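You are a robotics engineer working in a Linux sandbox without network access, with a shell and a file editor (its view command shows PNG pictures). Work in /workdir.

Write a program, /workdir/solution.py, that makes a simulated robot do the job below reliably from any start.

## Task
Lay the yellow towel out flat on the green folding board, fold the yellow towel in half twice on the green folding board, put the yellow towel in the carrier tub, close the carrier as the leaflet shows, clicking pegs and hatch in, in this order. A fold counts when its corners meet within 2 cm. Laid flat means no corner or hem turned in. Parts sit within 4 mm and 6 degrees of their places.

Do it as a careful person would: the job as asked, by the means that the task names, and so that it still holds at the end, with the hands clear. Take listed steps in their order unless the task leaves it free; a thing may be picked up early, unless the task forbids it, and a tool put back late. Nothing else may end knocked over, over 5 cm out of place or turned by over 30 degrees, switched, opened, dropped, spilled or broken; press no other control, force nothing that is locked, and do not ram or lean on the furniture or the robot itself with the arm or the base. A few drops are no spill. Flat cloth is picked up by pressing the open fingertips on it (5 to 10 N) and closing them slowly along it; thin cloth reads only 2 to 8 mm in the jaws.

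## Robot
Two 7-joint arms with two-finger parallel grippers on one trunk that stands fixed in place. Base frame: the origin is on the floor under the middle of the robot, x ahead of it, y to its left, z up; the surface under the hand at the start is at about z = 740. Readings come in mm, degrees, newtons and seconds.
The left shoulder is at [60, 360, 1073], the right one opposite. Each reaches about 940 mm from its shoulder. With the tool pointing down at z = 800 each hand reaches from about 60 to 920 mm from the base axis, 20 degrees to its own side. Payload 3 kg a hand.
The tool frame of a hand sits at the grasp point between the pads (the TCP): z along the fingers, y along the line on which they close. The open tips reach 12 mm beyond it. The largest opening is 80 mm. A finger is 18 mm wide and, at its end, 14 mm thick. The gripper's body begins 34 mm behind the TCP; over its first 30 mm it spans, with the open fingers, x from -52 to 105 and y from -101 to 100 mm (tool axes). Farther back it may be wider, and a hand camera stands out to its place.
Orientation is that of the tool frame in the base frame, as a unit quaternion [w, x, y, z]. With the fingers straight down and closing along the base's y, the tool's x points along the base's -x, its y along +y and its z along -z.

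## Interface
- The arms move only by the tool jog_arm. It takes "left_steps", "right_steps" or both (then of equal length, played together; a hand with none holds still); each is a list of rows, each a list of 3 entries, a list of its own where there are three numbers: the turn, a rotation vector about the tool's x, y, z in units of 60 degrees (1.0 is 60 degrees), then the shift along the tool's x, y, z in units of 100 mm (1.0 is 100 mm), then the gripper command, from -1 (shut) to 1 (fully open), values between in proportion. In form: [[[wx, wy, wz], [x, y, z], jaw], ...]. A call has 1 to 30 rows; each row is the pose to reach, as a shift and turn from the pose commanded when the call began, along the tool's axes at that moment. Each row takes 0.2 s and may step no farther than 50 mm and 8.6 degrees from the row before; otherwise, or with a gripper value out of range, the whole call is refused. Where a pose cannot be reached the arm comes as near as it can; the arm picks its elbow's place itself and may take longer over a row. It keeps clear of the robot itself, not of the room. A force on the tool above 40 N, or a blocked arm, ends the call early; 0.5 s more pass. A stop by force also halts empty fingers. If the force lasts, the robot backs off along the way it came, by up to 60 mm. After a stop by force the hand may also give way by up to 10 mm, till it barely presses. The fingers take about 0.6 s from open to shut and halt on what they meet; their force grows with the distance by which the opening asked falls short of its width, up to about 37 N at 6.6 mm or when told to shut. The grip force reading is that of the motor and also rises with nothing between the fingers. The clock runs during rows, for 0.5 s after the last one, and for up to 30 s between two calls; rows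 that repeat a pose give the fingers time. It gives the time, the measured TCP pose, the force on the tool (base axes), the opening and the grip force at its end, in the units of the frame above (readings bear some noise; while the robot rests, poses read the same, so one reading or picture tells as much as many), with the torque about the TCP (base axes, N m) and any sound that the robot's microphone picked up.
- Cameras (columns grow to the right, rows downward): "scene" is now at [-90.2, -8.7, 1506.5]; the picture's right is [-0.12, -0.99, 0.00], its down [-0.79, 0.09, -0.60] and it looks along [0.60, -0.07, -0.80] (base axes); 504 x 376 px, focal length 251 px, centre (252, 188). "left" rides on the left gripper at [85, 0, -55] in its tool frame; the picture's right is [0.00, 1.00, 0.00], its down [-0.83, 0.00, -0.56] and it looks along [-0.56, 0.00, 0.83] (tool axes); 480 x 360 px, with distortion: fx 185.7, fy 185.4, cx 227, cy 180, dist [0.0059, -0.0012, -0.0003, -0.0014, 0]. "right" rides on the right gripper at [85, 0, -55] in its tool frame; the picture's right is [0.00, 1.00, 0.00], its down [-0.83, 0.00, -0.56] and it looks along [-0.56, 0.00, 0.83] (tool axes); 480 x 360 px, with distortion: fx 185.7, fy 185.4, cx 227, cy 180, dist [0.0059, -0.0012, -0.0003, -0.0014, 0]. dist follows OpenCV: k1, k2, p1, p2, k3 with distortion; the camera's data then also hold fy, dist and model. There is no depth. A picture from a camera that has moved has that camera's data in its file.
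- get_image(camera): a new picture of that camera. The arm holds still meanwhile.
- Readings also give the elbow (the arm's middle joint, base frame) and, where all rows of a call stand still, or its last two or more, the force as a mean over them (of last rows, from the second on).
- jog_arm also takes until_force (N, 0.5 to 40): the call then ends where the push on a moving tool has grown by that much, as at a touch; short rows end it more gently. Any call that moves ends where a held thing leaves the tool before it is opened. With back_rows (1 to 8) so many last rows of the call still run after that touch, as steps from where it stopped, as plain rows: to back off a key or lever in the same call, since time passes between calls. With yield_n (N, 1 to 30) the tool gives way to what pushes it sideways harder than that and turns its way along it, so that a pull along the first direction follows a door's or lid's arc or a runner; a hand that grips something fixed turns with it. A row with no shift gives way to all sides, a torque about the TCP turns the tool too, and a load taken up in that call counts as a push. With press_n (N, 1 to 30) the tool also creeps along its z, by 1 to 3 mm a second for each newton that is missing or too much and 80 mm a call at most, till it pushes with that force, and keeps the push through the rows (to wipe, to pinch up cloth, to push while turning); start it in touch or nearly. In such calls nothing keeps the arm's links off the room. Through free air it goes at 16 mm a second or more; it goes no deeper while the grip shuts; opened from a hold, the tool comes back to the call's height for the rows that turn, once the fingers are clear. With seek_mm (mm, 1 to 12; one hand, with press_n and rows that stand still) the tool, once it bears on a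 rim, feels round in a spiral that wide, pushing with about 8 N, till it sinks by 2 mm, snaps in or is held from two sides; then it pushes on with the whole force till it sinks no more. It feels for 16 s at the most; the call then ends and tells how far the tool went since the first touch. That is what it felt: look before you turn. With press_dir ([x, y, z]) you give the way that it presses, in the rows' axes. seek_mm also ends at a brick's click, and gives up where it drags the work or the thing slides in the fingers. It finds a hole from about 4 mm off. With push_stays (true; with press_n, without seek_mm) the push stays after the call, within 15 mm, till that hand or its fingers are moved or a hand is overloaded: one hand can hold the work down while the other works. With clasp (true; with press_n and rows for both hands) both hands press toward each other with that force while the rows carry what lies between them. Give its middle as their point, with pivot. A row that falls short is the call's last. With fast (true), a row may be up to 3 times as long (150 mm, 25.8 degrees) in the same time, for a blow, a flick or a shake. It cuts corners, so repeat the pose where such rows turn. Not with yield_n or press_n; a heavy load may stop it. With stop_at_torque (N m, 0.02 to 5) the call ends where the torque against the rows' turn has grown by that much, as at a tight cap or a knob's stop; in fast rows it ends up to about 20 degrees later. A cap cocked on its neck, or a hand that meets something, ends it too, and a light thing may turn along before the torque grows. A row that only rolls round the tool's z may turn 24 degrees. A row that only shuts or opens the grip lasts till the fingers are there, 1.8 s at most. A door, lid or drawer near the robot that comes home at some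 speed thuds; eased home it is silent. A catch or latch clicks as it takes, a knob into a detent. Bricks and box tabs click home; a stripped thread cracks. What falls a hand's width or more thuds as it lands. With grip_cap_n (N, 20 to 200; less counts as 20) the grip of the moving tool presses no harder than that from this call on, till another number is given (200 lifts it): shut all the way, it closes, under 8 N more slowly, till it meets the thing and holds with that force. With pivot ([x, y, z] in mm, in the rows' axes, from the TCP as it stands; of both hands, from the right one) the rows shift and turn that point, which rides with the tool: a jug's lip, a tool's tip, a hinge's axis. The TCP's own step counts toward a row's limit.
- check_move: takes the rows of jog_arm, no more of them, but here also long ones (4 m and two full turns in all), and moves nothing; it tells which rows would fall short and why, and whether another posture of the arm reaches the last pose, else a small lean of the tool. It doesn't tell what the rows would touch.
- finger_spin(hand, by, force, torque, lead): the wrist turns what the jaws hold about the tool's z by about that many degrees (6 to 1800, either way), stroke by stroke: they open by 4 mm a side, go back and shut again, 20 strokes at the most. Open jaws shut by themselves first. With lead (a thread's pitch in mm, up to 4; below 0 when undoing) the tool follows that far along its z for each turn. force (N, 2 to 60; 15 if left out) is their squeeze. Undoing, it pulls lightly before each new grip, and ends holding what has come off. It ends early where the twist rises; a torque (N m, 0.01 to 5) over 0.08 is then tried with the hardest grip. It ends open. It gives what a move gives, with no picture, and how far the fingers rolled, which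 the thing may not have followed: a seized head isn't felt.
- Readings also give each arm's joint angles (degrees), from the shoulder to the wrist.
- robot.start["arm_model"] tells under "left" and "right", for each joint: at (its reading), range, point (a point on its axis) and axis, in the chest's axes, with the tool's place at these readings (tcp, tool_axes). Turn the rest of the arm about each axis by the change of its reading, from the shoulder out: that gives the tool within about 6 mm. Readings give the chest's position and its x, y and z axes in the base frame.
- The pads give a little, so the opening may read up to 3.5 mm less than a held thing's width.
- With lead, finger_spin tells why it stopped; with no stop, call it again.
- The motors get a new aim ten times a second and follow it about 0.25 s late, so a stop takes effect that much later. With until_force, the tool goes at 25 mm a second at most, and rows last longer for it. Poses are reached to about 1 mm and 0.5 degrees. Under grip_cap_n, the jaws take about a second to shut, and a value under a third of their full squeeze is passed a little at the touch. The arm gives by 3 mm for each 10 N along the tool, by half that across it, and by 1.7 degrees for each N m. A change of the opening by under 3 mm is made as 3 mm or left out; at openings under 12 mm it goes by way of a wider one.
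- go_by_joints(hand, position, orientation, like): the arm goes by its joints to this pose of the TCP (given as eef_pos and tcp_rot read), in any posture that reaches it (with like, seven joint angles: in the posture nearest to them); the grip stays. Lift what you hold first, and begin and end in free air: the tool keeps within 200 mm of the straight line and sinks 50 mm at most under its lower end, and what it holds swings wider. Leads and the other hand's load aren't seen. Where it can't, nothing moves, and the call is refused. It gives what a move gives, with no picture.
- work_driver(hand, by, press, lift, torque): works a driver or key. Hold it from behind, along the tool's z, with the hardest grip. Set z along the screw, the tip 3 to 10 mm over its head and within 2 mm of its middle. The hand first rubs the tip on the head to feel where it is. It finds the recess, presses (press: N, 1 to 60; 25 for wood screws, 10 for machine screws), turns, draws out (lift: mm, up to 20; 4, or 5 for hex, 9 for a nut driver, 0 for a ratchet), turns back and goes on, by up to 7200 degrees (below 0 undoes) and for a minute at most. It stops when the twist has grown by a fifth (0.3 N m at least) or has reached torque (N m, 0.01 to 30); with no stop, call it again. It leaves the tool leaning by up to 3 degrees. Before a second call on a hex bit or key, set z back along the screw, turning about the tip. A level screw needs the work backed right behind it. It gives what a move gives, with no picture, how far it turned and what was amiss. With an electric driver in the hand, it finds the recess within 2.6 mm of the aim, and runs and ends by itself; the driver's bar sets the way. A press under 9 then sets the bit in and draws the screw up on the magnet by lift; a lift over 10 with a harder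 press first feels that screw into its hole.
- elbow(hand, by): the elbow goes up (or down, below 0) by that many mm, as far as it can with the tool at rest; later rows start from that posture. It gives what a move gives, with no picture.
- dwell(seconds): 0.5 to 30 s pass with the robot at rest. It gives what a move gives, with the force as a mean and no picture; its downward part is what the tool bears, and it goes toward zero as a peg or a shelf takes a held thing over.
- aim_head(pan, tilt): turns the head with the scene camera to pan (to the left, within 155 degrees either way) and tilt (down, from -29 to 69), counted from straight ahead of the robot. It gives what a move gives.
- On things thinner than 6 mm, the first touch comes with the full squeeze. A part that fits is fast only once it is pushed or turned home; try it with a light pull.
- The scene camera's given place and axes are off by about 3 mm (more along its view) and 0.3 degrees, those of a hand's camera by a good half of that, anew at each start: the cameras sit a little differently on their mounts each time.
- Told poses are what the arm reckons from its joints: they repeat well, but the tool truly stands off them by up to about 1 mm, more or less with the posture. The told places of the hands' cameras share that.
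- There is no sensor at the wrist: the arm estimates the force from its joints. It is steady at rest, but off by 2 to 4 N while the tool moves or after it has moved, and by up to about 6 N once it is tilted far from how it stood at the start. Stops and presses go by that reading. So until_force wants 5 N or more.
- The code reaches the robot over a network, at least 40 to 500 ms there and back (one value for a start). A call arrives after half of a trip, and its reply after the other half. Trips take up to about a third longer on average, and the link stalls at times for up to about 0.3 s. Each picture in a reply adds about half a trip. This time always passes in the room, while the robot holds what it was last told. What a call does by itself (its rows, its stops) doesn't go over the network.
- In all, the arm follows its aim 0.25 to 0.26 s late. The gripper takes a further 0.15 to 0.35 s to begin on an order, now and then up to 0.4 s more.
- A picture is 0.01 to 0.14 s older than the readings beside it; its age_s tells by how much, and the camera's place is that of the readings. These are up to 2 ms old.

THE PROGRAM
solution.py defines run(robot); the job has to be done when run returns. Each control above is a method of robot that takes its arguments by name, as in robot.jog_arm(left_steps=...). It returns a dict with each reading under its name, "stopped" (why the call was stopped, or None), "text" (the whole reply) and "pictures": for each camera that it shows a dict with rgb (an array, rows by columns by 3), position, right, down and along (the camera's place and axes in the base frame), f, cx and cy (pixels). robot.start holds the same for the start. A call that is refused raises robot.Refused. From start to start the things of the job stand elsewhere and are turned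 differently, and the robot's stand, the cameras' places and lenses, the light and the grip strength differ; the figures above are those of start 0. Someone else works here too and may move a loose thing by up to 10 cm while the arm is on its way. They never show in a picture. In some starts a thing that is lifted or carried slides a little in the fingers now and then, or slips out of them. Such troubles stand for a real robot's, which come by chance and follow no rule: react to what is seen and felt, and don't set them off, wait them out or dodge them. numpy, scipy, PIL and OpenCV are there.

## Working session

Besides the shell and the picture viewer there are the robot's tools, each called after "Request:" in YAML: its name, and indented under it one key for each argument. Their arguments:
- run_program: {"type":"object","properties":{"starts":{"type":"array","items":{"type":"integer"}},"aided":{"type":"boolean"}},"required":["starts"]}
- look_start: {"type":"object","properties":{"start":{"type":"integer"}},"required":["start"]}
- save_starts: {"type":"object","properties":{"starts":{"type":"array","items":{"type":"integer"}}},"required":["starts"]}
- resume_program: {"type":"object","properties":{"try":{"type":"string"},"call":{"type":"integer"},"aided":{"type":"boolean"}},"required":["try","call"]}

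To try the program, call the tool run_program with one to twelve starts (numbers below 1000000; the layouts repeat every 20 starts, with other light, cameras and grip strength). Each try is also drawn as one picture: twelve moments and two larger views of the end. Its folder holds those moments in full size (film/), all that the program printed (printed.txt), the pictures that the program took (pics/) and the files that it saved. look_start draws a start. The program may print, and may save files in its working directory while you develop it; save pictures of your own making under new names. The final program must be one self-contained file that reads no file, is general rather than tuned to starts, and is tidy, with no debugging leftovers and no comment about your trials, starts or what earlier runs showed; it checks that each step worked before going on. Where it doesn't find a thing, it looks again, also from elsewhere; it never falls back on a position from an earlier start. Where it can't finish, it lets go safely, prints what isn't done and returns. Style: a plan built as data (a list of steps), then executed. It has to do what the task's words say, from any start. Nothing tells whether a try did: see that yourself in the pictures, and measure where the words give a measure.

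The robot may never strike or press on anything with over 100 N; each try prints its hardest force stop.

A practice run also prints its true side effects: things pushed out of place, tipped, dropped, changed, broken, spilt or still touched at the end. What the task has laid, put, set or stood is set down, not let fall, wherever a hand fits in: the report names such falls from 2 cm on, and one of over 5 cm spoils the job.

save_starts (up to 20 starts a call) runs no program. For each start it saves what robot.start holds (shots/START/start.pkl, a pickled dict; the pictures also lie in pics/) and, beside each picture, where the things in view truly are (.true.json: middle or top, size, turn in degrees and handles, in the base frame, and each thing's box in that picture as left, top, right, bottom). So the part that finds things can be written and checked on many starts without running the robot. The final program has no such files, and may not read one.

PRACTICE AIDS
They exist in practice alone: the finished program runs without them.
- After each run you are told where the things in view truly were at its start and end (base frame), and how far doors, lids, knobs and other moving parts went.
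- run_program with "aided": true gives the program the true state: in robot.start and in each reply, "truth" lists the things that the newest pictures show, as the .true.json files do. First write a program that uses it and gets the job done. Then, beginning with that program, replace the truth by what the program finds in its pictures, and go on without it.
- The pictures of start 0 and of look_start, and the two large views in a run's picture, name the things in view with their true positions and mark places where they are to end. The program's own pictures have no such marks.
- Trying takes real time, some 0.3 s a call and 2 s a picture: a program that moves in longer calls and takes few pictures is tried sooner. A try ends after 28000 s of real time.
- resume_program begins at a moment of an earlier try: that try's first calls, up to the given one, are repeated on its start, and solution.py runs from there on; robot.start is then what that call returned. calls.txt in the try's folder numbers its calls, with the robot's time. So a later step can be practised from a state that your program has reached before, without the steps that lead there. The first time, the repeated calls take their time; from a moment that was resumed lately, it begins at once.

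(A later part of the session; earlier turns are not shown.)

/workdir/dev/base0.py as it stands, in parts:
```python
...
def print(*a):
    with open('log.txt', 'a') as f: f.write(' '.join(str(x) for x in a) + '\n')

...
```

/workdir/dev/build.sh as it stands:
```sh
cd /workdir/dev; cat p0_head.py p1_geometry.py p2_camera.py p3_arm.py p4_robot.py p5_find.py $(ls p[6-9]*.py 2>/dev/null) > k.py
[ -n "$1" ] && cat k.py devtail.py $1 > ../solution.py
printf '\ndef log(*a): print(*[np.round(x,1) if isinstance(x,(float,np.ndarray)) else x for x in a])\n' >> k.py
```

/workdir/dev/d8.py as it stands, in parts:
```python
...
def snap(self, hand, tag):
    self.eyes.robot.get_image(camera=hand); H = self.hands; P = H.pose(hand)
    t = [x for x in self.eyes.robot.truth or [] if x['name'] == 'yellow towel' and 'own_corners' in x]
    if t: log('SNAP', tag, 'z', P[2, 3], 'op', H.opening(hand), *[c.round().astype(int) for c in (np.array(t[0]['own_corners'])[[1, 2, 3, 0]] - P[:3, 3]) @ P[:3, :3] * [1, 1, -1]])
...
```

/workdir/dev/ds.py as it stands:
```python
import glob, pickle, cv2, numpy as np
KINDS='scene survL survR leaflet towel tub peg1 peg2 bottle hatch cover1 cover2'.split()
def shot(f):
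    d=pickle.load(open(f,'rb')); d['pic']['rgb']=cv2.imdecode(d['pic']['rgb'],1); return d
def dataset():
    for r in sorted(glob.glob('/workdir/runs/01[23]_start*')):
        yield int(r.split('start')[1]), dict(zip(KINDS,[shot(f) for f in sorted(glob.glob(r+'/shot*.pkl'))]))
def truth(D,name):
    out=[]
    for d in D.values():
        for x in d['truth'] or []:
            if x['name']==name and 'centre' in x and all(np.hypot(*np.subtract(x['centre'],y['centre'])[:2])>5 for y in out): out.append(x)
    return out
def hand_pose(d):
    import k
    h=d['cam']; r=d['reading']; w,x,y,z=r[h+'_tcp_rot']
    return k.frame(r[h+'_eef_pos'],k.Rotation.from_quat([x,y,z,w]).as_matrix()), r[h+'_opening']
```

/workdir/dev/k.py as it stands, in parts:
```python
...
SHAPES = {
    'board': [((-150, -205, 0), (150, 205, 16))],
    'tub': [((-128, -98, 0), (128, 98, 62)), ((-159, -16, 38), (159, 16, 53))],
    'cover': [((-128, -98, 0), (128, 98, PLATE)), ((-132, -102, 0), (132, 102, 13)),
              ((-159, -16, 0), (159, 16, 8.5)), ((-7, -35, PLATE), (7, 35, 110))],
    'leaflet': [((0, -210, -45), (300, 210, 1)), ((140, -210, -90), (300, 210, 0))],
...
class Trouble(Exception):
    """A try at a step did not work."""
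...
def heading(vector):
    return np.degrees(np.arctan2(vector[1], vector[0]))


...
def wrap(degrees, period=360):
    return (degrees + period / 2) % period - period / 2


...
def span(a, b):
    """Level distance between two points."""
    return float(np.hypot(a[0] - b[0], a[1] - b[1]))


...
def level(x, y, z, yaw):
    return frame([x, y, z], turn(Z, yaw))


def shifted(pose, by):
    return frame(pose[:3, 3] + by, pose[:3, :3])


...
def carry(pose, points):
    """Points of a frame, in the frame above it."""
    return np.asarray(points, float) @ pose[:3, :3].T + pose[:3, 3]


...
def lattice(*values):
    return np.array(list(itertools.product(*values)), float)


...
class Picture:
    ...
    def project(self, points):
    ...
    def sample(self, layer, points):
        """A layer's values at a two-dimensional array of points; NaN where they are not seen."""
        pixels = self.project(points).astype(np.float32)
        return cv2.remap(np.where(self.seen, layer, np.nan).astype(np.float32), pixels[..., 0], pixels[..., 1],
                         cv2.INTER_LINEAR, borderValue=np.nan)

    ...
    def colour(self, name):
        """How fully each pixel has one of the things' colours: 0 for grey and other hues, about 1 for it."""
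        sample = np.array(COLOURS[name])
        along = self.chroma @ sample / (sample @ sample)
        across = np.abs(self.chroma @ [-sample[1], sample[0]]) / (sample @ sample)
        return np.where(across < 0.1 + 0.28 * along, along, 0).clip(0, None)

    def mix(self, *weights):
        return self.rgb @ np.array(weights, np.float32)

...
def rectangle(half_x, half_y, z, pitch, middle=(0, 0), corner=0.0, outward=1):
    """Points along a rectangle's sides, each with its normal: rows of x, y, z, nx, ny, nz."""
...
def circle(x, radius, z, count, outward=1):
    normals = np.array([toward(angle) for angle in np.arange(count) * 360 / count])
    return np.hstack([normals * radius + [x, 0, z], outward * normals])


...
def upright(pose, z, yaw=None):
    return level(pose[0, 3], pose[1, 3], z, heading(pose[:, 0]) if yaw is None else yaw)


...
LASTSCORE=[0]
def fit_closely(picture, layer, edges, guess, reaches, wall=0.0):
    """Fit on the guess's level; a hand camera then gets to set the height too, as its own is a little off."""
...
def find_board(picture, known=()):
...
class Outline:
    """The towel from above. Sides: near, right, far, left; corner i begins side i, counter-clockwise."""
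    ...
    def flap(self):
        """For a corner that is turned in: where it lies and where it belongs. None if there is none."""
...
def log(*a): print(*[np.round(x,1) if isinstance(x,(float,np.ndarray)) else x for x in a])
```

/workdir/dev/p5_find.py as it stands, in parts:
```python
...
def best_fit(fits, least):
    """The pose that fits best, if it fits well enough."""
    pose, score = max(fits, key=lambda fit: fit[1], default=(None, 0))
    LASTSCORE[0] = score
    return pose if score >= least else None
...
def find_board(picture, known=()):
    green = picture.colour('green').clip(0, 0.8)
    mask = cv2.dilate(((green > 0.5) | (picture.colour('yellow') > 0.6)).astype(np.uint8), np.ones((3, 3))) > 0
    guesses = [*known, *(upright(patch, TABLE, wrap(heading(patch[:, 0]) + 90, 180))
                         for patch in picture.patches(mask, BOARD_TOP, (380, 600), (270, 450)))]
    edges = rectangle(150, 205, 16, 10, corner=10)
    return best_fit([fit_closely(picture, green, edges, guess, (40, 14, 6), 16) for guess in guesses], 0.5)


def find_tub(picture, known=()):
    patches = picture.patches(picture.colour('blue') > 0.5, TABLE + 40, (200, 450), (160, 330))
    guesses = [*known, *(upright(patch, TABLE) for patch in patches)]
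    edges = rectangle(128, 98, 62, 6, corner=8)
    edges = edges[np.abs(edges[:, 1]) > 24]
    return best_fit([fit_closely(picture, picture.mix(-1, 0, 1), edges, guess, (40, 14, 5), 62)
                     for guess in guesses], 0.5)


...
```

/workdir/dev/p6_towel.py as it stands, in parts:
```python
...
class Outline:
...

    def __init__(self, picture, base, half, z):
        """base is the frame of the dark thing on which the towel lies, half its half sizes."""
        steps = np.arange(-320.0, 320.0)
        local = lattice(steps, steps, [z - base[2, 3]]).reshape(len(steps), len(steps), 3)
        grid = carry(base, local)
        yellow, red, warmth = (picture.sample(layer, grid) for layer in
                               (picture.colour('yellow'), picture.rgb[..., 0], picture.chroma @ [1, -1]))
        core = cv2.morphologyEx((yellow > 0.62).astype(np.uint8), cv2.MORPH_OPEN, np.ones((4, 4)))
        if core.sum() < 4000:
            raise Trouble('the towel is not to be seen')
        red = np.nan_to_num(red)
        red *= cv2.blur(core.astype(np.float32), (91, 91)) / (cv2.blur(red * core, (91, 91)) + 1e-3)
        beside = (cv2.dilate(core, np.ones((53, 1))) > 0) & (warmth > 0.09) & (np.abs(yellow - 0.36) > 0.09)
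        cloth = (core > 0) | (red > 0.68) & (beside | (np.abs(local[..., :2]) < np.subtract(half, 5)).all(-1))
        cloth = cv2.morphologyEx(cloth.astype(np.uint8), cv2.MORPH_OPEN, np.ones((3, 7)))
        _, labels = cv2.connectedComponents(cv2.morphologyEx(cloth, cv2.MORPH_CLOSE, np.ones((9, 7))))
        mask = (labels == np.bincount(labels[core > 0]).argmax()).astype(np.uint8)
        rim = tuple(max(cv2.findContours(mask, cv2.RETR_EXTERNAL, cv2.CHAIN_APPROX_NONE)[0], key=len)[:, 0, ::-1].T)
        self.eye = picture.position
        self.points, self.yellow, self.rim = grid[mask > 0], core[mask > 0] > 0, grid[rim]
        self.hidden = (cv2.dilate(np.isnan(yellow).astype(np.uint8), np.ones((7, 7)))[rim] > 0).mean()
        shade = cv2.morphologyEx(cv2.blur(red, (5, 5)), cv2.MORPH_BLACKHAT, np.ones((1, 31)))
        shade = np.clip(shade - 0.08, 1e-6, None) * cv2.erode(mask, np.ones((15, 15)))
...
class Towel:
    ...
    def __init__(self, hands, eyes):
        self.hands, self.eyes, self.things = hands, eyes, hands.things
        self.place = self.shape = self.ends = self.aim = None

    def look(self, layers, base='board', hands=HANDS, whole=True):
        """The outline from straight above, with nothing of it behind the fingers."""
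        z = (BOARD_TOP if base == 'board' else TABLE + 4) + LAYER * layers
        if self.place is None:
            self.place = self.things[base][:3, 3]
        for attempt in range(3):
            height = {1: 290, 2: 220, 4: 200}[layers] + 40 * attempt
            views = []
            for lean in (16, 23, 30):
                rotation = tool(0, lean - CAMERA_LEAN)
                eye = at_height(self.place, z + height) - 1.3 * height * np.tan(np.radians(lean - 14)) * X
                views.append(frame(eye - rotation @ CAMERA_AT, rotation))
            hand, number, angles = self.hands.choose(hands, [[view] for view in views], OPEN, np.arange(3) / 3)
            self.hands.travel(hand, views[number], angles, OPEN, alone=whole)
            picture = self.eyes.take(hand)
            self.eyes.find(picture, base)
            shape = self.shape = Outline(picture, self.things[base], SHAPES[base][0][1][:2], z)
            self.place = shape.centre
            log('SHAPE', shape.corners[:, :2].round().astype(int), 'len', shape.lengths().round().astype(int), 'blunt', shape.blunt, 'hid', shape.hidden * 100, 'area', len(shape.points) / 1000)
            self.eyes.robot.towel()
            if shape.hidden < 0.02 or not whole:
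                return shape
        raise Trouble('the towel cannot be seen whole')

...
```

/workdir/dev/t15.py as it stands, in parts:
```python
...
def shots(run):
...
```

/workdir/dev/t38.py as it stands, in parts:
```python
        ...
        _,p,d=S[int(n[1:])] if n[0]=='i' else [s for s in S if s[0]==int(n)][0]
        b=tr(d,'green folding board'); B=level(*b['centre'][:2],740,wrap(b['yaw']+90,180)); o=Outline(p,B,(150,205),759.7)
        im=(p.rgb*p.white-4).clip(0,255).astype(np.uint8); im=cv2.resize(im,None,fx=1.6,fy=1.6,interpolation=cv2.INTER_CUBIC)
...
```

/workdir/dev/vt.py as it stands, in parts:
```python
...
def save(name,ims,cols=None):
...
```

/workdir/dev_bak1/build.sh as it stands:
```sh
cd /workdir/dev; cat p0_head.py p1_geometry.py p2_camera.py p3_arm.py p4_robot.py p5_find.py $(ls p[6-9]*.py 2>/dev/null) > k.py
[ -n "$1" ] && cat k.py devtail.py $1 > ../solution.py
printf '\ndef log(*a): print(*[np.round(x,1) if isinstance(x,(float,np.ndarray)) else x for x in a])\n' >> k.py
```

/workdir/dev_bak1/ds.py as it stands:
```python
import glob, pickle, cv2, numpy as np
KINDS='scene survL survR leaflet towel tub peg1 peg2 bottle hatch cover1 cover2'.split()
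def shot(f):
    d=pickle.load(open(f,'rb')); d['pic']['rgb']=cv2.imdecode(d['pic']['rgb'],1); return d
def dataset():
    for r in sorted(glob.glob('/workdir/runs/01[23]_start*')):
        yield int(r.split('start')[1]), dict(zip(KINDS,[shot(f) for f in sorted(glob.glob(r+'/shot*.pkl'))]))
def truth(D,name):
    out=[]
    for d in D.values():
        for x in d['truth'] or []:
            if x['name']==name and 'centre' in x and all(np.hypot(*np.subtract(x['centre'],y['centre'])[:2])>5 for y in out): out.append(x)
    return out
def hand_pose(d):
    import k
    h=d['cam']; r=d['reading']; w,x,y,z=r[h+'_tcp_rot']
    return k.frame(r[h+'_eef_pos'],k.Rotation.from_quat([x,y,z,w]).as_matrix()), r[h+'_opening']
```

```bash
cd /workdir/dev; sh build.sh; cat > t39.py <<'E'
import sys,glob; from k import *; from t15 import shots,tr; import vt
ims=[]
for a in sys.argv[1:]:
    r,ns=a.split(':'); S=shots(r); B0=None
    for n in ns.split(','):
        _,p,d=S[int(n[1:])] if n[0]=='i' else [s for s in S if s[0]==int(n)][0]
        b=tr(d,'green folding board'); B=level(*b['centre'][:2],740,wrap(b['yaw']+90,180))
        F=find_board(p,[B]); print('found',None if F is None else (F[:3,3]-B[:3,3], heading(F[:,0])-heading(B[:,0])), LASTSCORE)
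        F=upright(F,740)
        o=Outline(p,F,(150,205),759.7); print(o.corners[:,:2].ravel(), o.blunt*10)
        im=(p.rgb*p.white-4).clip(0,255).astype(np.uint8); im=cv2.resize(im,None,fx=2,fy=2,interpolation=cv2.INTER_CUBIC)
        for q in p.project(o.rim)[::3]: cv2.circle(im,tuple((q*2+0.5).astype(int).tolist()),1,(255,0,0),-1)
        for q in p.project(carry(F,rectangle(150,205,16,10)[:,:3])): cv2.circle(im,tuple((q*2+0.5).astype(int).tolist()),1,(0,0,255),-1)
        ims.append(im[::-1,::-1].copy())
vt.save('a',ims,2)
E
python3 t39.py 036_start52:13; grep -n "SHAPE\|FLAP\|TRUE1\|picture" /workdir/runs/036_start52/log.txt | head -20
```

```text
found None [0.44166666666666665]
5:#4 picture scene
7:#6 picture left
10:#9 picture right
15:#13 picture left
16:SHAPE [[464,127],[472,-81],[720,-122],[718,250]] len [208,252,372,282] blunt [2.3,1.1,0.3,0.3] hid 0.0 area 72.2
17:   TRUE1 [[554,87],[472,-79],[730,-78],[715,226]]
18:FLAP [582.,83.8,759.7] [459.6,252.7,759.7]
35:#30 picture left
36:SHAPE [[465,130],[472,-81],[721,-122],[718,250]] len [212,252,372,280] blunt [2.4,1.1,0.2,0.3] hid 0.0 area 73.2
37:   TRUE1 [[551,96],[473,-79],[730,-78],[715,226]]
38:FLAP [575.8,93.7,759.7] [459.9,247.5,759.7]
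55:#47 picture left
56:SHAPE [[466,134],[472,-80],[721,-122],[718,250]] len [215,252,372,277] blunt [2.4,1.1,0.3,0.3] hid 0.0 area 73.6
57:   TRUE1 [[548,102],[473,-79],[730,-79],[716,226]]
58:FLAP [576.3,97.8,759.7] [459.6,249.4,759.7]
76:#65 picture left
77:SHAPE [[467,129],[473,-81],[721,-122],[718,250]] len [210,251,372,279] blunt [2.2,1.1,0.3,0.3] hid 0.0 area 72.6
78:   TRUE1 [[555,93],[473,-79],[731,-79],[716,226]]
79:FLAP [579.7,81.5,759.7] [459.8,249.3,759.7]
96:#82 picture leftTraceback (most recent call last):
  File "/workdir/dev/t39.py", line 9, in <module>
    F=upright(F,740)
  File "/workdir/dev/k.py", line 729, in upright
    return level(pose[0, 3], pose[1, 3], z, heading(pose[:, 0]) if yaw is None else yaw)
                 ~~~~^^^^^^
TypeError: 'NoneType' object is not subscriptable
```

View /workdir/v/a.png

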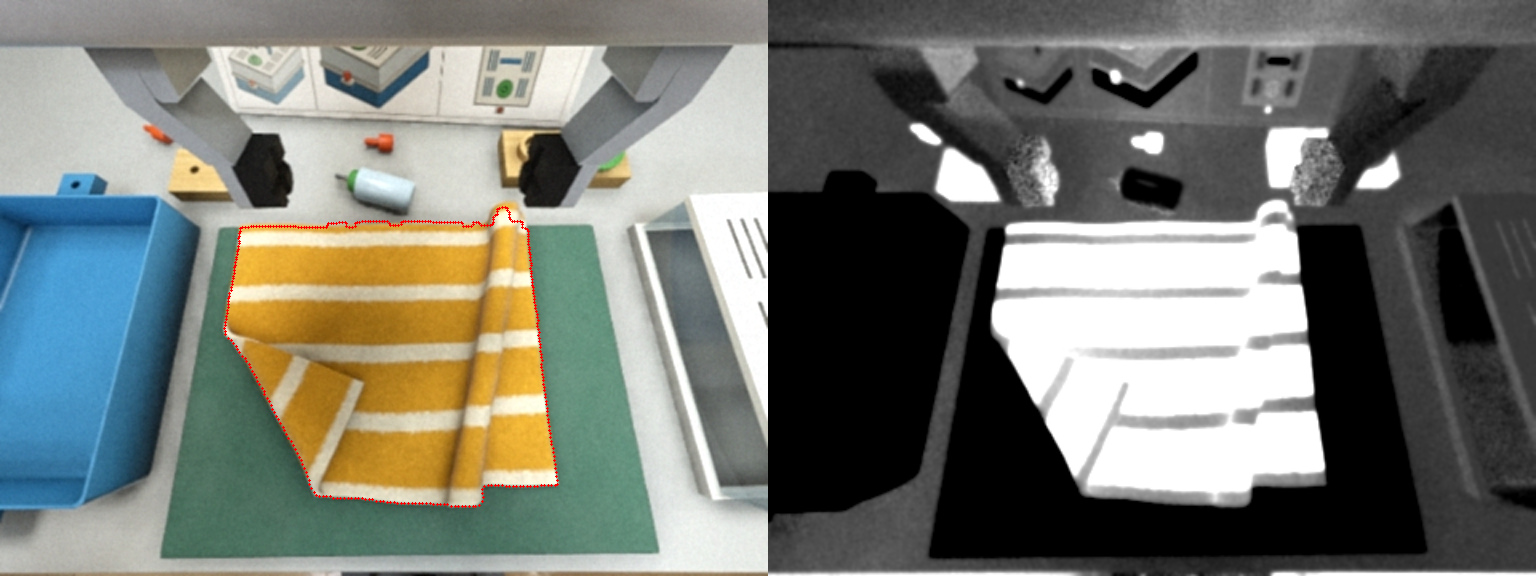

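```bash
cd /workdir/dev; cat > t39.py <<'E'
import sys,glob; from k import *; from t15 import shots,tr; import vt
ims=[]
for a in sys.argv[1:]:
    r,ns=a.split(':'); S=shots(r); B0=None
    for n in ns.split(','):
        _,p,d=S[int(n[1:])] if n[0]=='i' else [s for s in S if s[0]==int(n)][0]
        b=tr(d,'green folding board'); B=level(*b['centre'][:2],740,wrap(b['yaw']+90,180))
        green = p.colour('green').clip(0, 0.8); edges = rectangle(150, 205, 16, 10, corner=10)
        F,sc=fit_closely(p,green,edges,B,(40,14,6),16); print(F[:3,3]-B[:3,3], sc)
        im=(p.rgb*p.white-4).clip(0,255).astype(np.uint8); im=cv2.resize(im,None,fx=1.6,fy=1.6,interpolation=cv2.INTER_CUBIC)
        g=cv2.cvtColor(cv2.resize((green*300).astype(np.uint8),None,fx=1.6,fy=1.6),cv2.COLOR_GRAY2RGB)
        for q in p.project(carry(F,edges[:,:3])): cv2.circle(g,tuple((q*1.6+0.3).astype(int).tolist()),1,(255,0,0),-1)
        ims+=[im[::-1,::-1].copy(),g[::-1,::-1].copy()]
vt.save('a',ims,2)
E
python3 t39.py 036_start52:13
```

```text
[34. -0. -3.] 0.44166666666666665
```

View /workdir/v/a.png

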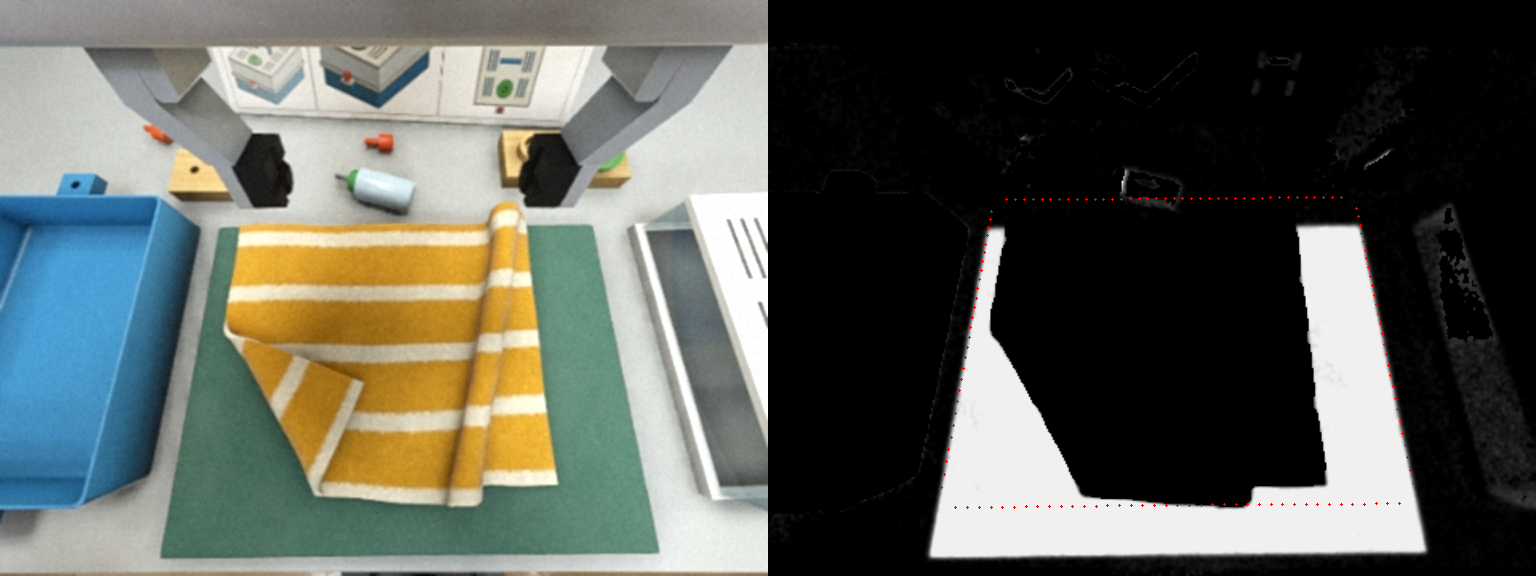

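```bash
cd /workdir/dev; python3 - <<'E'
import re
s=open('p5_find.py').read()
s=s.replace("""    green = picture.colour('green').clip(0, 0.8)
    mask""","""    green = picture.colour('green').clip(0.2, 0.8)
    mask""")
s=s.replace("""    return best_fit([fit_closely(picture, green, edges, guess, (40, 14, 6), 16) for guess in guesses], 0.5)""",
"""    return best_fit([fit_closely(picture, green, edges, guess, reaches, 16)
                     for guess in guesses for reaches in ((40, 14, 6), (14, 6))], 0.5)""")
s=s.replace("""    return best_fit([fit_closely(picture, picture.mix(-1, 0, 1), edges, guess, (40, 14, 5), 62)
                     for guess in guesses], 0.5)""","""    return best_fit([fit_closely(picture, picture.mix(-1, 0, 1), edges, guess, reaches, 62)
                     for guess in guesses for reaches in ((40, 14, 5), (14, 5))], 0.5)""")
open('p5_find.py','w').write(s)
s=open('p6_towel.py').read()
old=s[s.index("        beside = (cv2.dilate"):s.index("        cloth = cv2.morphologyEx(cloth.astype")]
new="""        beside = cv2.dilate(core, np.ones((53, 1))) > 0
        between = cv2.dilate(cv2.morphologyEx(core, cv2.MORPH_CLOSE, np.ones((29, 29))), np.ones((53, 9))) > 0
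        warm = beside & (warmth > 0.09) & (np.abs(yellow - 0.36) > 0.09)
        cloth = (core > 0) | (red > 0.68) & (warm | between & (np.abs(local[..., :2]) < np.subtract(half, 5)).all(-1))
"""
s=s.replace(old,new)
open('p6_towel.py','w').write(s)
E
sh build.sh; cat > t40.py <<'E'
import sys,glob; from k import *; from t15 import shots,tr
from multiprocessing import Pool
def one(run):
    out=[]; S=shots(run); B=None; rng=np.random.default_rng(0)
    for n,p,d in S[:30]:
        b=tr(d,'green folding board'); t=tr(d,'yellow towel','own_corners')
        if not b or not t: continue
        B=level(*b['centre'][:2],740,wrap(b['yaw']+90,180))
        C=np.array(t['own_corners'])
        if p.hand is not None and (p.position[2]<940 or span(p.position,C.mean(0))>140): continue
        F=find_board(p,[shifted(B,[*rng.normal(0,4,2),0])] if p.hand is not None else [])
        e=None if F is None else (F[:2,3]-B[:2,3])
        if e is None or np.abs(e).max()>(4 if p.hand is not None else 8): out.append(f'{run} {n} {d["cam"]} {e} {LASTSCORE[0]:.2f}')
        else: out.append(None)
    return out
runs=[r.split('/')[-1] for pat in sys.argv[1:] for r in sorted(glob.glob('/workdir/runs/'+pat+'_start*'))]
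R=sum(Pool(4).map(one,runs),[]); print(len(R)); print('\n'.join(r for r in R if r))
E
nproc; time python3 t40.py 034 036
```

```text
2
308
034_start40 23 left None 0.42
034_start40 114 scene [10.  4.] 0.71
034_start40 164 right [-1. -4.] 1.00
034_start40 188 left [ 0. -8.] 1.00
034_start41 131 scene [ 7. 11.] 0.51
034_start41 140 left [ -6. -16.] 1.00
034_start41 146 right [ 0. -6.] 1.00
034_start41 163 right [ -0. -31.] 1.00
034_start41 185 right [ -0. -32.] 1.00
034_start42 150 left [ -0. -14.] 1.00
034_start42 158 left [ 2. -6.] 0.94
034_start42 169 left None 0.01
034_start42 175 left [  2. -32.] 1.00
034_start43 140 scene [12.  1.] 0.95
034_start43 149 left [  1. -18.] 1.00
034_start43 155 right [  2. -10.] 0.98
034_start43 172 right [  2. -36.] 0.98
034_start43 196 right [  2. -36.] 0.98
034_start45 130 scene [ 5. 10.] 0.53
034_start45 139 left [ -1. -14.] 1.00
034_start45 163 left [ 2. -4.] 0.62
034_start45 174 left None 0.00
034_start45 181 left [  1. -29.] 1.00
034_start45 183 left [  1. -49.] 1.00
034_start45 187 left None 0.49
034_start45 189 left [  1. -30.] 1.00
034_start45 193 left [ 1. -6.] 0.64
034_start46 131 scene [12. -2.] 0.73
034_start46 140 left [ -3. -11.] 1.00
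034_start46 146 right [-1. -6.] 1.00
034_start46 163 right [ -1. -31.] 1.00
034_start46 187 right [ -1. -32.] 1.00
034_start47 137 scene None 0.49
034_start47 146 left [ -3. -12.] 0.92
034_start47 170 left [-2. -6.] 0.84
034_start47 180 left None 0.25
034_start47 186 left [ -3. -32.] 0.97
034_start47 209 left [ -3. -31.] 0.88
034_start48 5 left [-5. -1.] 1.00
034_start48 155 left [ -7. -15.] 1.00
034_start48 163 left [-5. -8.] 1.00
034_start48 181 left [ -4. -35.] 1.00
034_start48 203 left [ -4. -35.] 1.00
034_start49 187 scene [ 8. -0.] 0.90
034_start49 196 left [ -5. -17.] 1.00
034_start49 203 right [-0. -7.] 1.00
034_start49 220 right [ -1. -33.] 1.00
034_start49 243 left [ -4. -36.] 1.00
034_start50 155 left [ -4. -10.] 1.00
034_start50 161 right [-0. -5.] 1.00
034_start50 178 right [ -0. -30.] 1.00
034_start50 198 right [  0. -21.] 0.95
034_start50 200 right [ -0. -30.] 1.00
034_start51 142 left [ -4. -21.] 1.00
034_start51 149 right [  1. -10.] 1.00
034_start51 166 right [ -0. -36.] 1.00
034_start51 194 right [ -0. -36.] 1.00
034_start64 139 left [ -5. -12.] 0.86
034_start64 163 right [ -4. -26.] 0.96
034_start64 189 right [ -4. -27.] 0.98
036_start40 25 left None 0.40
036_start40 146 scene [10.  3.] 0.71
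036_start41 167 scene [ 7. 11.] 0.53
036_start41 176 left [ -7. -15.] 1.00
036_start42 164 left [ -0. -13.] 1.00
036_start43 209 scene [12.  1.] 0.93
036_start43 218 left [  1. -17.] 1.00
036_start44 182 left [ -4. -13.] 0.89
036_start44 185 left [-2. -5.] 0.98
036_start45 137 scene [ 5. 10.] 0.53
036_start45 146 left [ -2. -13.] 1.00
036_start53 200 left [ -1. -23.] 1.00
036_start54 143 left [ -3. -12.] 1.00
real	0m9.344s
user	0m16.438s
sys	0m1.626s
```

```bash
cd /workdir/dev; python3 t39.py 034_start41:140,163; python3 - <<'E'
from t15 import *
S=shots('034_start41')
for n,p,d in S:
    if n in (13,131,140,146,163,185): print(n,[ {k:v for k,v in x.items() if k in('name','centre','yaw','top')} for x in d['truth'] if 'board' in x['name']])
E
```

```text
[ -6. -16.  -0.] 1.0
[ -0. -30.  -6.] 1.0
131 [{'name': 'green folding board', 'top': [533.0, -50.0, 756.0], 'yaw': 90.0}, {'name': 'green folding board', 'centre': [533.0, -50.0, 748.0], 'yaw': -90.0}]
140 [{'name': 'green folding board', 'top': [533.0, -50.0, 756.0], 'yaw': 90.0}, {'name': 'green folding board', 'centre': [533.0, -50.0, 748.0], 'yaw': -90.0}]
146 [{'name': 'green folding board', 'top': [533.0, -50.0, 756.0], 'yaw': 90.0}, {'name': 'green folding board', 'centre': [533.0, -50.0, 748.0], 'yaw': -90.0}]
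163 [{'name': 'green folding board', 'top': [533.0, -50.0, 756.0], 'yaw': 90.0}, {'name': 'green folding board', 'centre': [533.0, -50.0, 748.0], 'yaw': -90.0}]
185 [{'name': 'green folding board', 'top': [533.0, -50.0, 756.0], 'yaw': 90.0}, {'name': 'green folding board', 'centre': [533.0, -50.0, 748.0], 'yaw': -90.0}]
```

View /workdir/v/a.png

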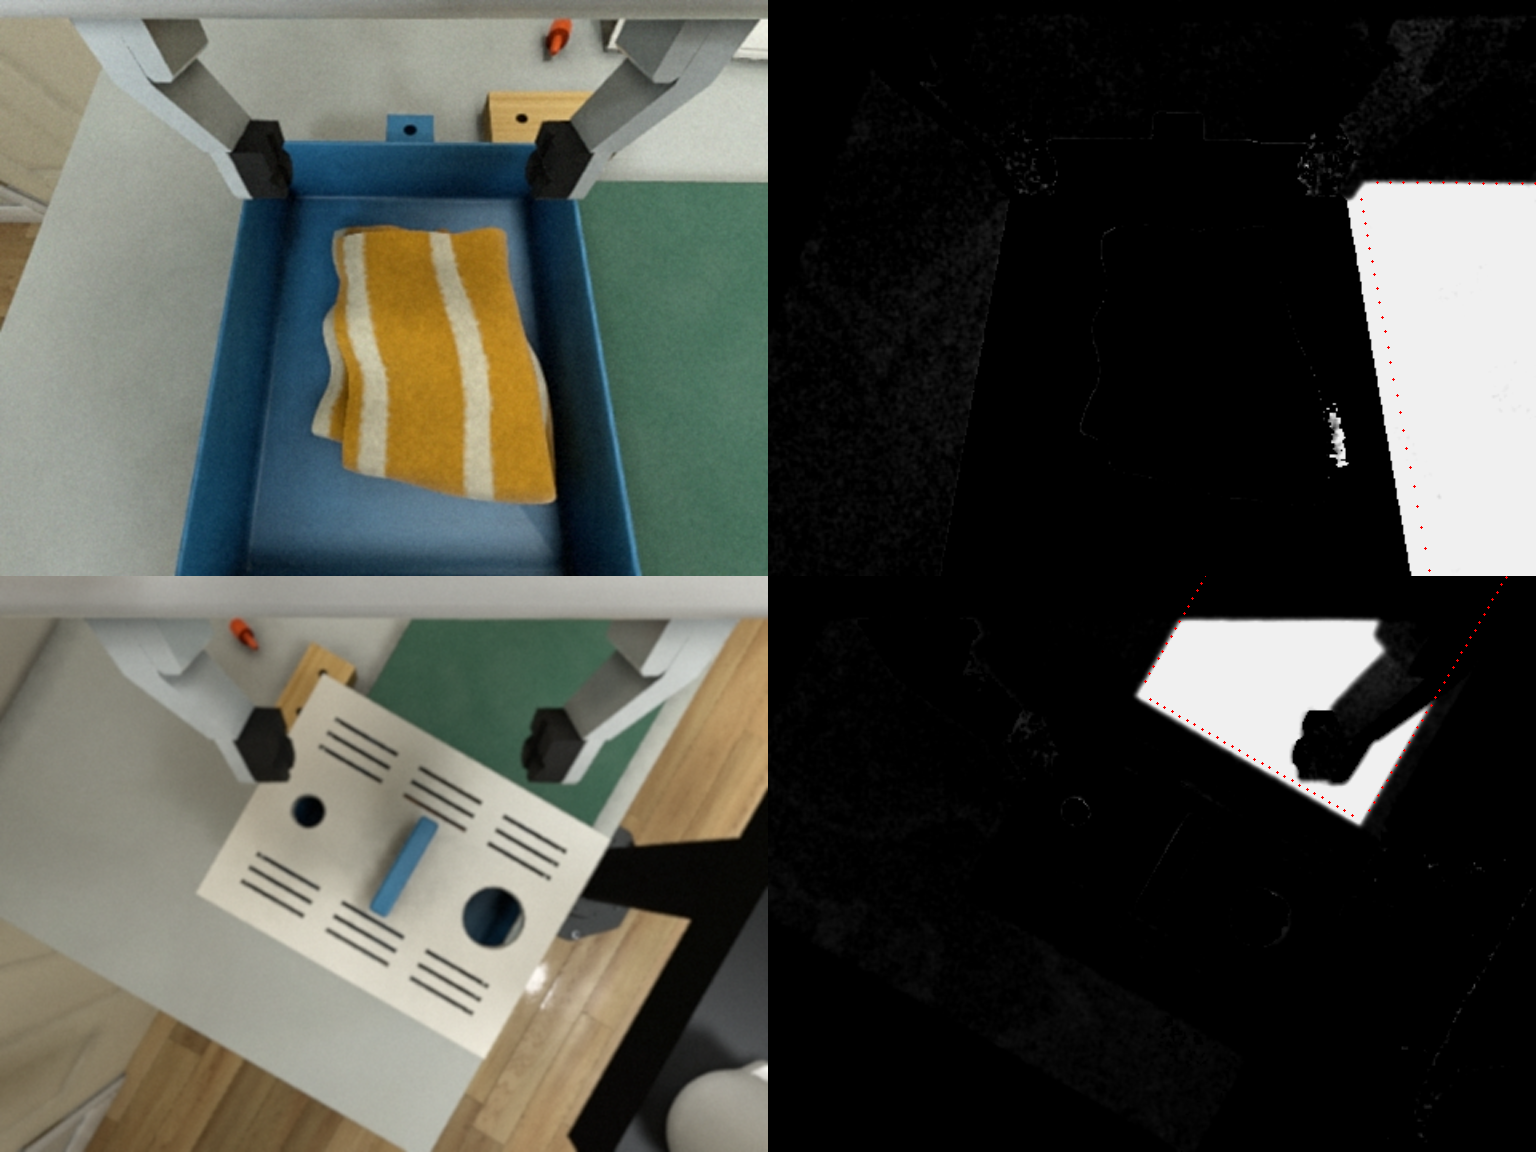

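```bash
cd /workdir/dev; cat > t41.py <<'E'
import sys,glob; from k import *; from t15 import shots,tr; import vt
ims=[]
for a in sys.argv[1:]:
    r,ns=a.split(':'); S=shots(r); B0=None
    for n in ns.split(','):
        _,p,d=S[int(n[1:])] if n[0]=='i' else [s for s in S if s[0]==int(n)][0]
        b=tr(d,'green folding board'); B=level(*b['centre'][:2],740,wrap(b['yaw']+90,180))
        F=find_board(p,[B]); print('found',None if F is None else (F[:3,3]-B[:3,3], heading(F[:,0])-heading(B[:,0])), LASTSCORE)
        F=upright(F,740) if F is not None else shifted(B,[8,0,0])
        o=Outline(p,F,(150,205),759.7); print(o.corners[:,:2].ravel(), o.blunt*10, o.flap(), np.array(tr(d,'yellow towel','own_corners')['own_corners'])[[2,3,0,1],:2].ravel())
        im=(p.rgb*p.white-4).clip(0,255).astype(np.uint8); im=cv2.resize(im,None,fx=1.6,fy=1.6,interpolation=cv2.INTER_CUBIC)
        for q in p.project(o.rim)[::3]: cv2.circle(im,tuple((q*1.6+0.3).astype(int).tolist()),1,(255,0,0),-1)
        for q in p.project(carry(F,rectangle(150,205,16,10)[:,:3])): cv2.circle(im,tuple((q*1.6+0.3).astype(int).tolist()),1,(0,0,255),-1)
        ims.append(im[::-1,::-1].copy())
vt.save('a',ims,2)
E
python3 t41.py 036_start52:13 034_start40:23
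```

```text
found (array([-1., -0., -4.]), np.float64(0.6083602149500563)) [0.7611940298507462]
[465. 128. 471. -81. 734. -65. 711. 226.] [27. 11. 17. 13.] (array([552.,  81., 760.]), array([453., 228., 760.])) [554.  87. 472. -79. 730. -78. 715. 226.]
found None [0.42105263157894735]
[ 306.  180.  322. -132.  579. -127.  574.  172.] [14. 11. 17. 12.] None [ 306.  181.  323. -129.  580. -129.  561.  177.]
```

View /workdir/v/a.png

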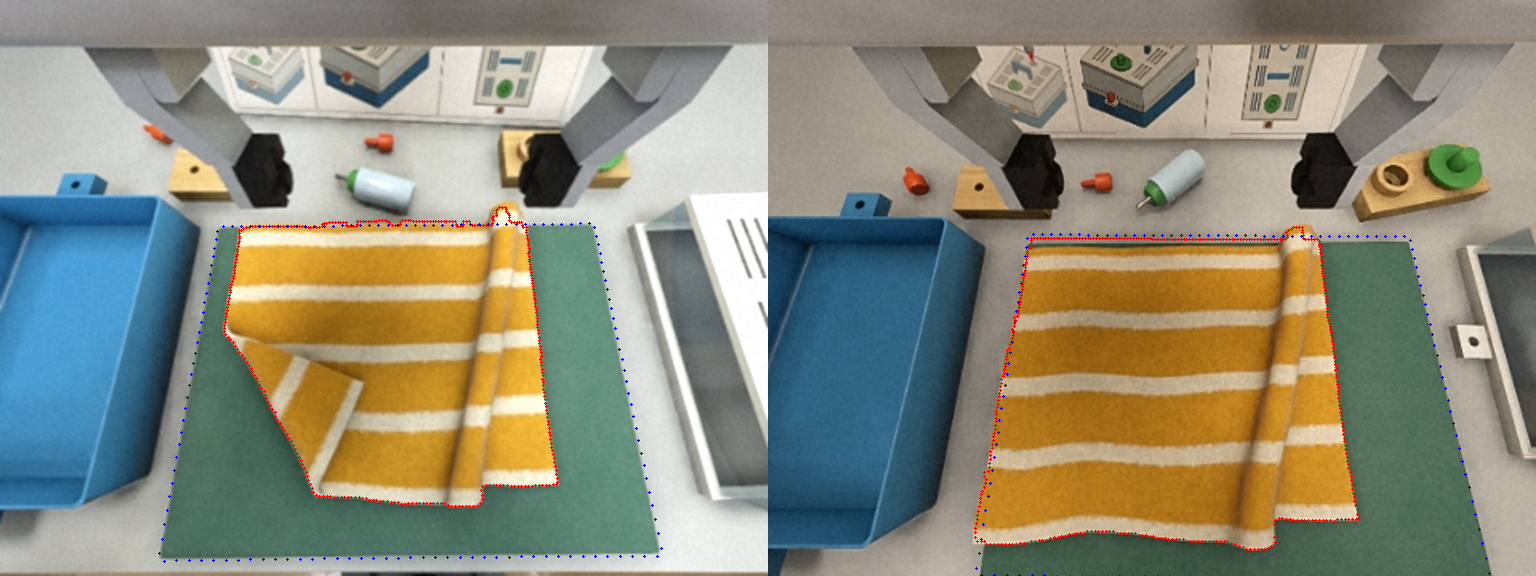

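```bash
cd /workdir/dev; python3 - <<'E'
s=open('p6_towel.py').read()
old=s[s.index("    def __init__(self, picture, base, half, z):"):s.index("        cloth = cv2.morphologyEx(cloth.astype")]
new='''    def __init__(self, picture, name, base, z):
        """name and base are the name and the frame of the dark thing on which the towel lies."""
        steps = np.arange(-320.0, 320.0)
        local = lattice(steps, steps, [z - base[2, 3]]).reshape(len(steps), len(steps), 3)
        grid = carry(base, local)
        ground = picture.colour('green' if name == 'board' else 'blue')
        ground, yellow, red, warmth = (picture.sample(layer, grid) for layer in
                                       (ground, picture.colour('yellow'), picture.rgb[..., 0], picture.chroma @ [1, -1]))
        ground = (ground > 0.6) & (np.abs(local[..., :2]) < np.add(SHAPES[name][0][1][:2], 20)).all(-1)
        ground, core = (cv2.morphologyEx(mask.astype(np.uint8), cv2.MORPH_OPEN, np.ones((4, 4)))
                        for mask in (ground, yellow > 0.62))
        if min(core.sum(), ground.sum()) < 4000:
            raise Trouble(f'the towel is not to be seen on the {name}')
        ground = cv2.erode(cv2.fillConvexPoly(ground, cv2.convexHull(cv2.findNonZero(ground)), 1), np.ones((5, 5)))
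        red = np.nan_to_num(red)
        red *= cv2.blur(core.astype(np.float32), (91, 91)) / (cv2.blur(red * core, (91, 91)) + 1e-3)
        beside = (cv2.dilate(core, np.ones((53, 1))) > 0) & (warmth > 0.09) & (np.abs(yellow - 0.36) > 0.09)
        cloth = (core > 0) | (red > 0.68) & (beside | (ground > 0))
'''
s=s.replace(old,new)
s=s.replace("Outline(picture, self.things[base], SHAPES[base][0][1][:2], z)","Outline(picture, base, self.things[base], z)")
open('p6_towel.py','w').write(s)
E
sed -i "s/Outline(p,F,(150,205),/Outline(p,'board',F,/; s/Outline(p,B,(150,205),/Outline(p,'board',B,/" t*.py; sh build.sh; cat > t42.py <<'E'
# single-layer outline regression against truth
import sys,glob,re; from k import *; from t15 import shots,tr
from multiprocessing import Pool
def one(run):
    out=[]; S=shots(run); rng=np.random.default_rng(0)
    L=open('/workdir/runs/'+run+'/log.txt').read(); ns=[int(x) for x in re.findall(r'#(\d+) picture \w+\nSHAPE',L)]
    for n,p,d in S:
        b=tr(d,'green folding board'); t=tr(d,'yellow towel','own_corners')
        if not b or not t or n not in ns: continue
        B=level(*b['centre'][:2],740,wrap(b['yaw']+90,180)); C=np.array(t['own_corners'])[[2,3,0,1]]
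        if span(C[0],C[3])<90 or span(C[0],C[1])<90: continue
        o=Outline(p,'board',shifted(B,[*rng.normal(0,5,2),0]),759.7); f=o.flap()
        e=(o.corners-C)[:,:2]
        if f: e[0]=(f[0]-C[0])[:2]
        out.append((run,n,bool(f),e.ravel(),o.blunt*10))
    return out
runs=[r.split('/')[-1] for pat in sys.argv[1:] for r in sorted(glob.glob('/workdir/runs/'+pat+'_start*'))]
R=sum(Pool(2).map(one,runs),[]); print(len(R))
for fl in (True,False):
    E=np.array([r[3] for r in R if r[2]==fl]); print(fl,len(E),np.median(E,0)*10,np.percentile(np.abs(E),90,axis=0)*10)
for r in R:
    if np.abs(r[3]).max()>11: print(*r)
E
time python3 t42.py 034 036
```

```text
115
True 33 [-13. -43. -11. -14. 116.  77. -16. -16.] [ 48.  88.  16.  20. 151. 132.  34.  28.]
False 82 [-27.  19.  -2. -18.   2.  -3.  -5. -11.] [77. 80. 23. 38. 96. 66. 22. 30.]
034_start40 10 True [-3. -2. -2. -0. 15. 13. -2. -3.] [28. 11. 14. 12.]
034_start40 23 False [-0. -0. -1. -2.  8. 12. -0. -3.] [12. 11. 15. 12.]
034_start42 11 True [ 1. -4.  1. -2. 12. -3.  0.  0.] [28. 10. 10. 11.]
034_start42 25 False [-2.  1.  0. -2. 12. -0.  1. -0.] [12. 11. 12. 12.]
034_start43 10 True [ 0. -2. -1. -3. 13.  8. -1. -1.] [33. 11. 14. 12.]
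034_start46 23 False [-1. -1. -1.  0. 12.  1. -0. -2.] [12. 11. 13. 12.]
034_start47 11 True [ 0. -1. -1.  0. 13.  9.  0. -0.] [29. 11. 13. 12.]
034_start47 25 False [-8.  8. -2.  0. 11. 13. -1. -0.] [12. 11. 13. 12.]
034_start48 25 False [-9. 15. -4. -2.  1. -1. -0. -3.] [14. 11. 14. 13.]
034_start48 34 False [-9. 14. -2. -3. -3. -2. -1. -3.] [13. 13. 11. 12.]
034_start48 45 False [-8. 14. -3. -1. -3. -2. -1. -2.] [13. 12. 12. 12.]
034_start48 56 False [-8. 14. -5. -1. -4. -2. -1. -2.] [13. 11. 12. 13.]
034_start50 10 True [ 2. -3.  1. -2. 12.  2.  1. -0.] [25. 11. 13. 11.]
034_start50 23 False [-3.  2.  0. -1. 12. -0.  0. -1.] [11. 11. 13. 11.]
034_start51 25 False [-3.  4.  1. -2. 12. -2.  2. -3.] [12. 11. 13. 13.]
034_start64 10 True [ 0. -4. -1. -0. 12.  5. -1. -1.] [31. 11. 14. 11.]
036_start40 10 True [ 2. -5. -1. -1. 16. 12. -2. -3.] [30. 11. 13. 12.]
036_start40 25 False [ 0. -2. -1. -3.  8. 11. -0. -4.] [13. 11. 12. 13.]
036_start42 31 False [-2.  2.  0. -2. 11. -1.  2. -1.] [12. 11. 12. 12.]
036_start43 24 False [-4. -0. -2. -4. 12.  4. -0. -2.] [12. 10. 13. 12.]
036_start52 13 True [-2. -7. -1. -1.  4. 12. -4. -1.] [28. 11. 17. 14.]
036_start52 47 True [-1. -7. -1. -2. 14. 16. -3. -1.] [32. 11. 14. 15.]
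036_start52 65 True [ -7. -13.  -1.  -1.  15.  13.  -3.  -2.] [27. 12. 11. 13.]
036_start52 82 True [ -6. -13.  -1.  -1.  16.  12.  -3.  -2.] [32. 11. 11. 14.]
036_start52 99 True [ -1. -14.  -2.  -1.  15.  13.  -4.  -2.] [32. 12. 11. 14.]
036_start52 116 True [-0. -8. -0. -1. 14. 12. -3. -3.] [46. 11. 11. 14.]
036_start52 133 True [-2. -8. -1. -0. 15. 12. -2. -2.] [50. 11. 12. 14.]
036_start52 151 True [-5. -7. -1. -2. 15. 13. -4. -3.] [46. 11. 12. 15.]
036_start52 168 True [-5. -8. -2. -1. 15. 12. -3. -2.] [48. 11. 11. 14.]
036_start52 204 True [ 2. -2. -1. -2. 15. 14. -2. -3.] [60. 11. 12. 14.]
036_start52 222 True [ 5. -6. -1. -1. 14. 13. -3. -3.] [59. 11. 12. 14.]
036_start52 239 False [-2.  0. -1. -1. 14. 11. -3. -3.] [12. 11. 12. 14.]
036_start52 250 False [-3. -0. -1. -1.  7. 12. -4. -2.] [12. 12. 15. 14.]
real	0m23.117s
user	0m40.005s
sys	0m2.647s
```

```bash
cd /workdir/dev; grep -n "SHAPE\|FLAP\|TRUE1\|PULL\|CORNER\|TRUE2\|TRUE4" /workdir/runs/034_start48/log.txt | head -24; python3 t41.py 034_start48:25,56
```

```text
14:SHAPE [[302,180],[313,-28],[577,-19],[549,284]] len [209,264,304,268] blunt [2.8,1.1,1.4,1.2] hid 0.0 area 72.0
15:   TRUE1 [[394,141],[317,-28],[575,-18],[550,286]]
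16:FLAP [387.1,138.1,759.7] [291.4,278.2,759.7]
31:SHAPE [[288,286],[314,-30],[576,-20],[543,284]] len [316,263,306,255] blunt [1.3,1.1,1.5,1.3] hid 0.0 area 80.6
32:   TRUE1 [[298,271],[318,-28],[576,-19],[544,287]]
33:PULL 1 [-28.4,-40.6,0.]
43:SHAPE [[289,284],[295,-43],[545,-70],[544,283]] len [328,251,354,255] blunt [1.4,1.3,1.1,1.3] hid 0.0 area 88.2
44:   TRUE1 [[298,271],[297,-40],[548,-68],[544,286]]
45:CORNER 1 1 28.4
57:SHAPE [[287,282],[299,-70],[545,-70],[543,283]] len [353,247,353,256] blunt [1.3,1.1,1.2,1.3] hid 0.0 area 89.9
58:   TRUE1 [[295,269],[302,-69],[548,-68],[544,285]]
59:CORNER 2 2 11.4
71:SHAPE [[287,283],[299,-70],[555,-70],[543,283]] len [353,257,353,256] blunt [1.3,1.1,1.2,1.2] hid 0.0 area 90.6
72:   TRUE1 [[295,269],[303,-69],[559,-68],[544,285]]
101:SHAPE [[413,301],[430,-66],[555,-63],[545,305]] len [367,125,368,133] blunt [1.1,1.4,0.9,1.] hid 0.0 area 48.3
102:   TRUE2 B [[425,287],[435,-69]] T-B [[-6,-1],[-2,9]]
124:SHAPE [[419,303],[432,-67],[556,-62],[551,306]] len [370,124,368,132] blunt [1.1,1.2,1.,1.] hid 0.0 area 48.1
125:   TRUE2 B [[427,288],[436,-68]] T-B [[-3,1],[0,11]]
162:SHAPE [[412,231],[418,3],[549,-39],[540,253]] len [228,137,291,130] blunt [1.8,1.8,0.9,1.1] hid 26.0 area 34.9
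163:   TRUE2 B [[421,240],[453,-101]] T-B [[-8,-10],[-14,21]]
176:SHAPE [[409,237],[409,63],[538,71],[535,254]] len [174,129,183,127] blunt [1.4,1.8,1.3,1.1] hid 0.0 area 24.1
177:   TRUE4 BL [420,239,759] TL [-10,-4,13] TR [-6,-3,18] BR [-10,-15,20] GAP 18.0
185:SHAPE [[409,237],[410,63],[539,71],[535,255]] len [174,129,184,127] blunt [1.4,1.8,1.3,1.1] hid 0.0 area 24.1
186:   TRUE4 BL [420,239,759] TL [-10,-4,13] TR [-6,-3,18] BR [-10,-15,20] GAP 18.0
found (array([-3., -2., -4.]), np.float64(-0.2494654215494395)) [0.9274193548387096]
[288. 286. 314. -30. 578. -20. 543. 284.] [13. 11. 15. 13.] None [298. 271. 318. -28. 576. -19. 544. 287.]
found (array([-3., -1., -4.]), np.float64(-0.21543172838315536)) [0.9338842975206612]
[287. 283. 299. -70. 556. -70. 543. 283.] [13. 11. 12. 12.] None [295. 269. 303. -69. 559. -68. 544. 285.]
```

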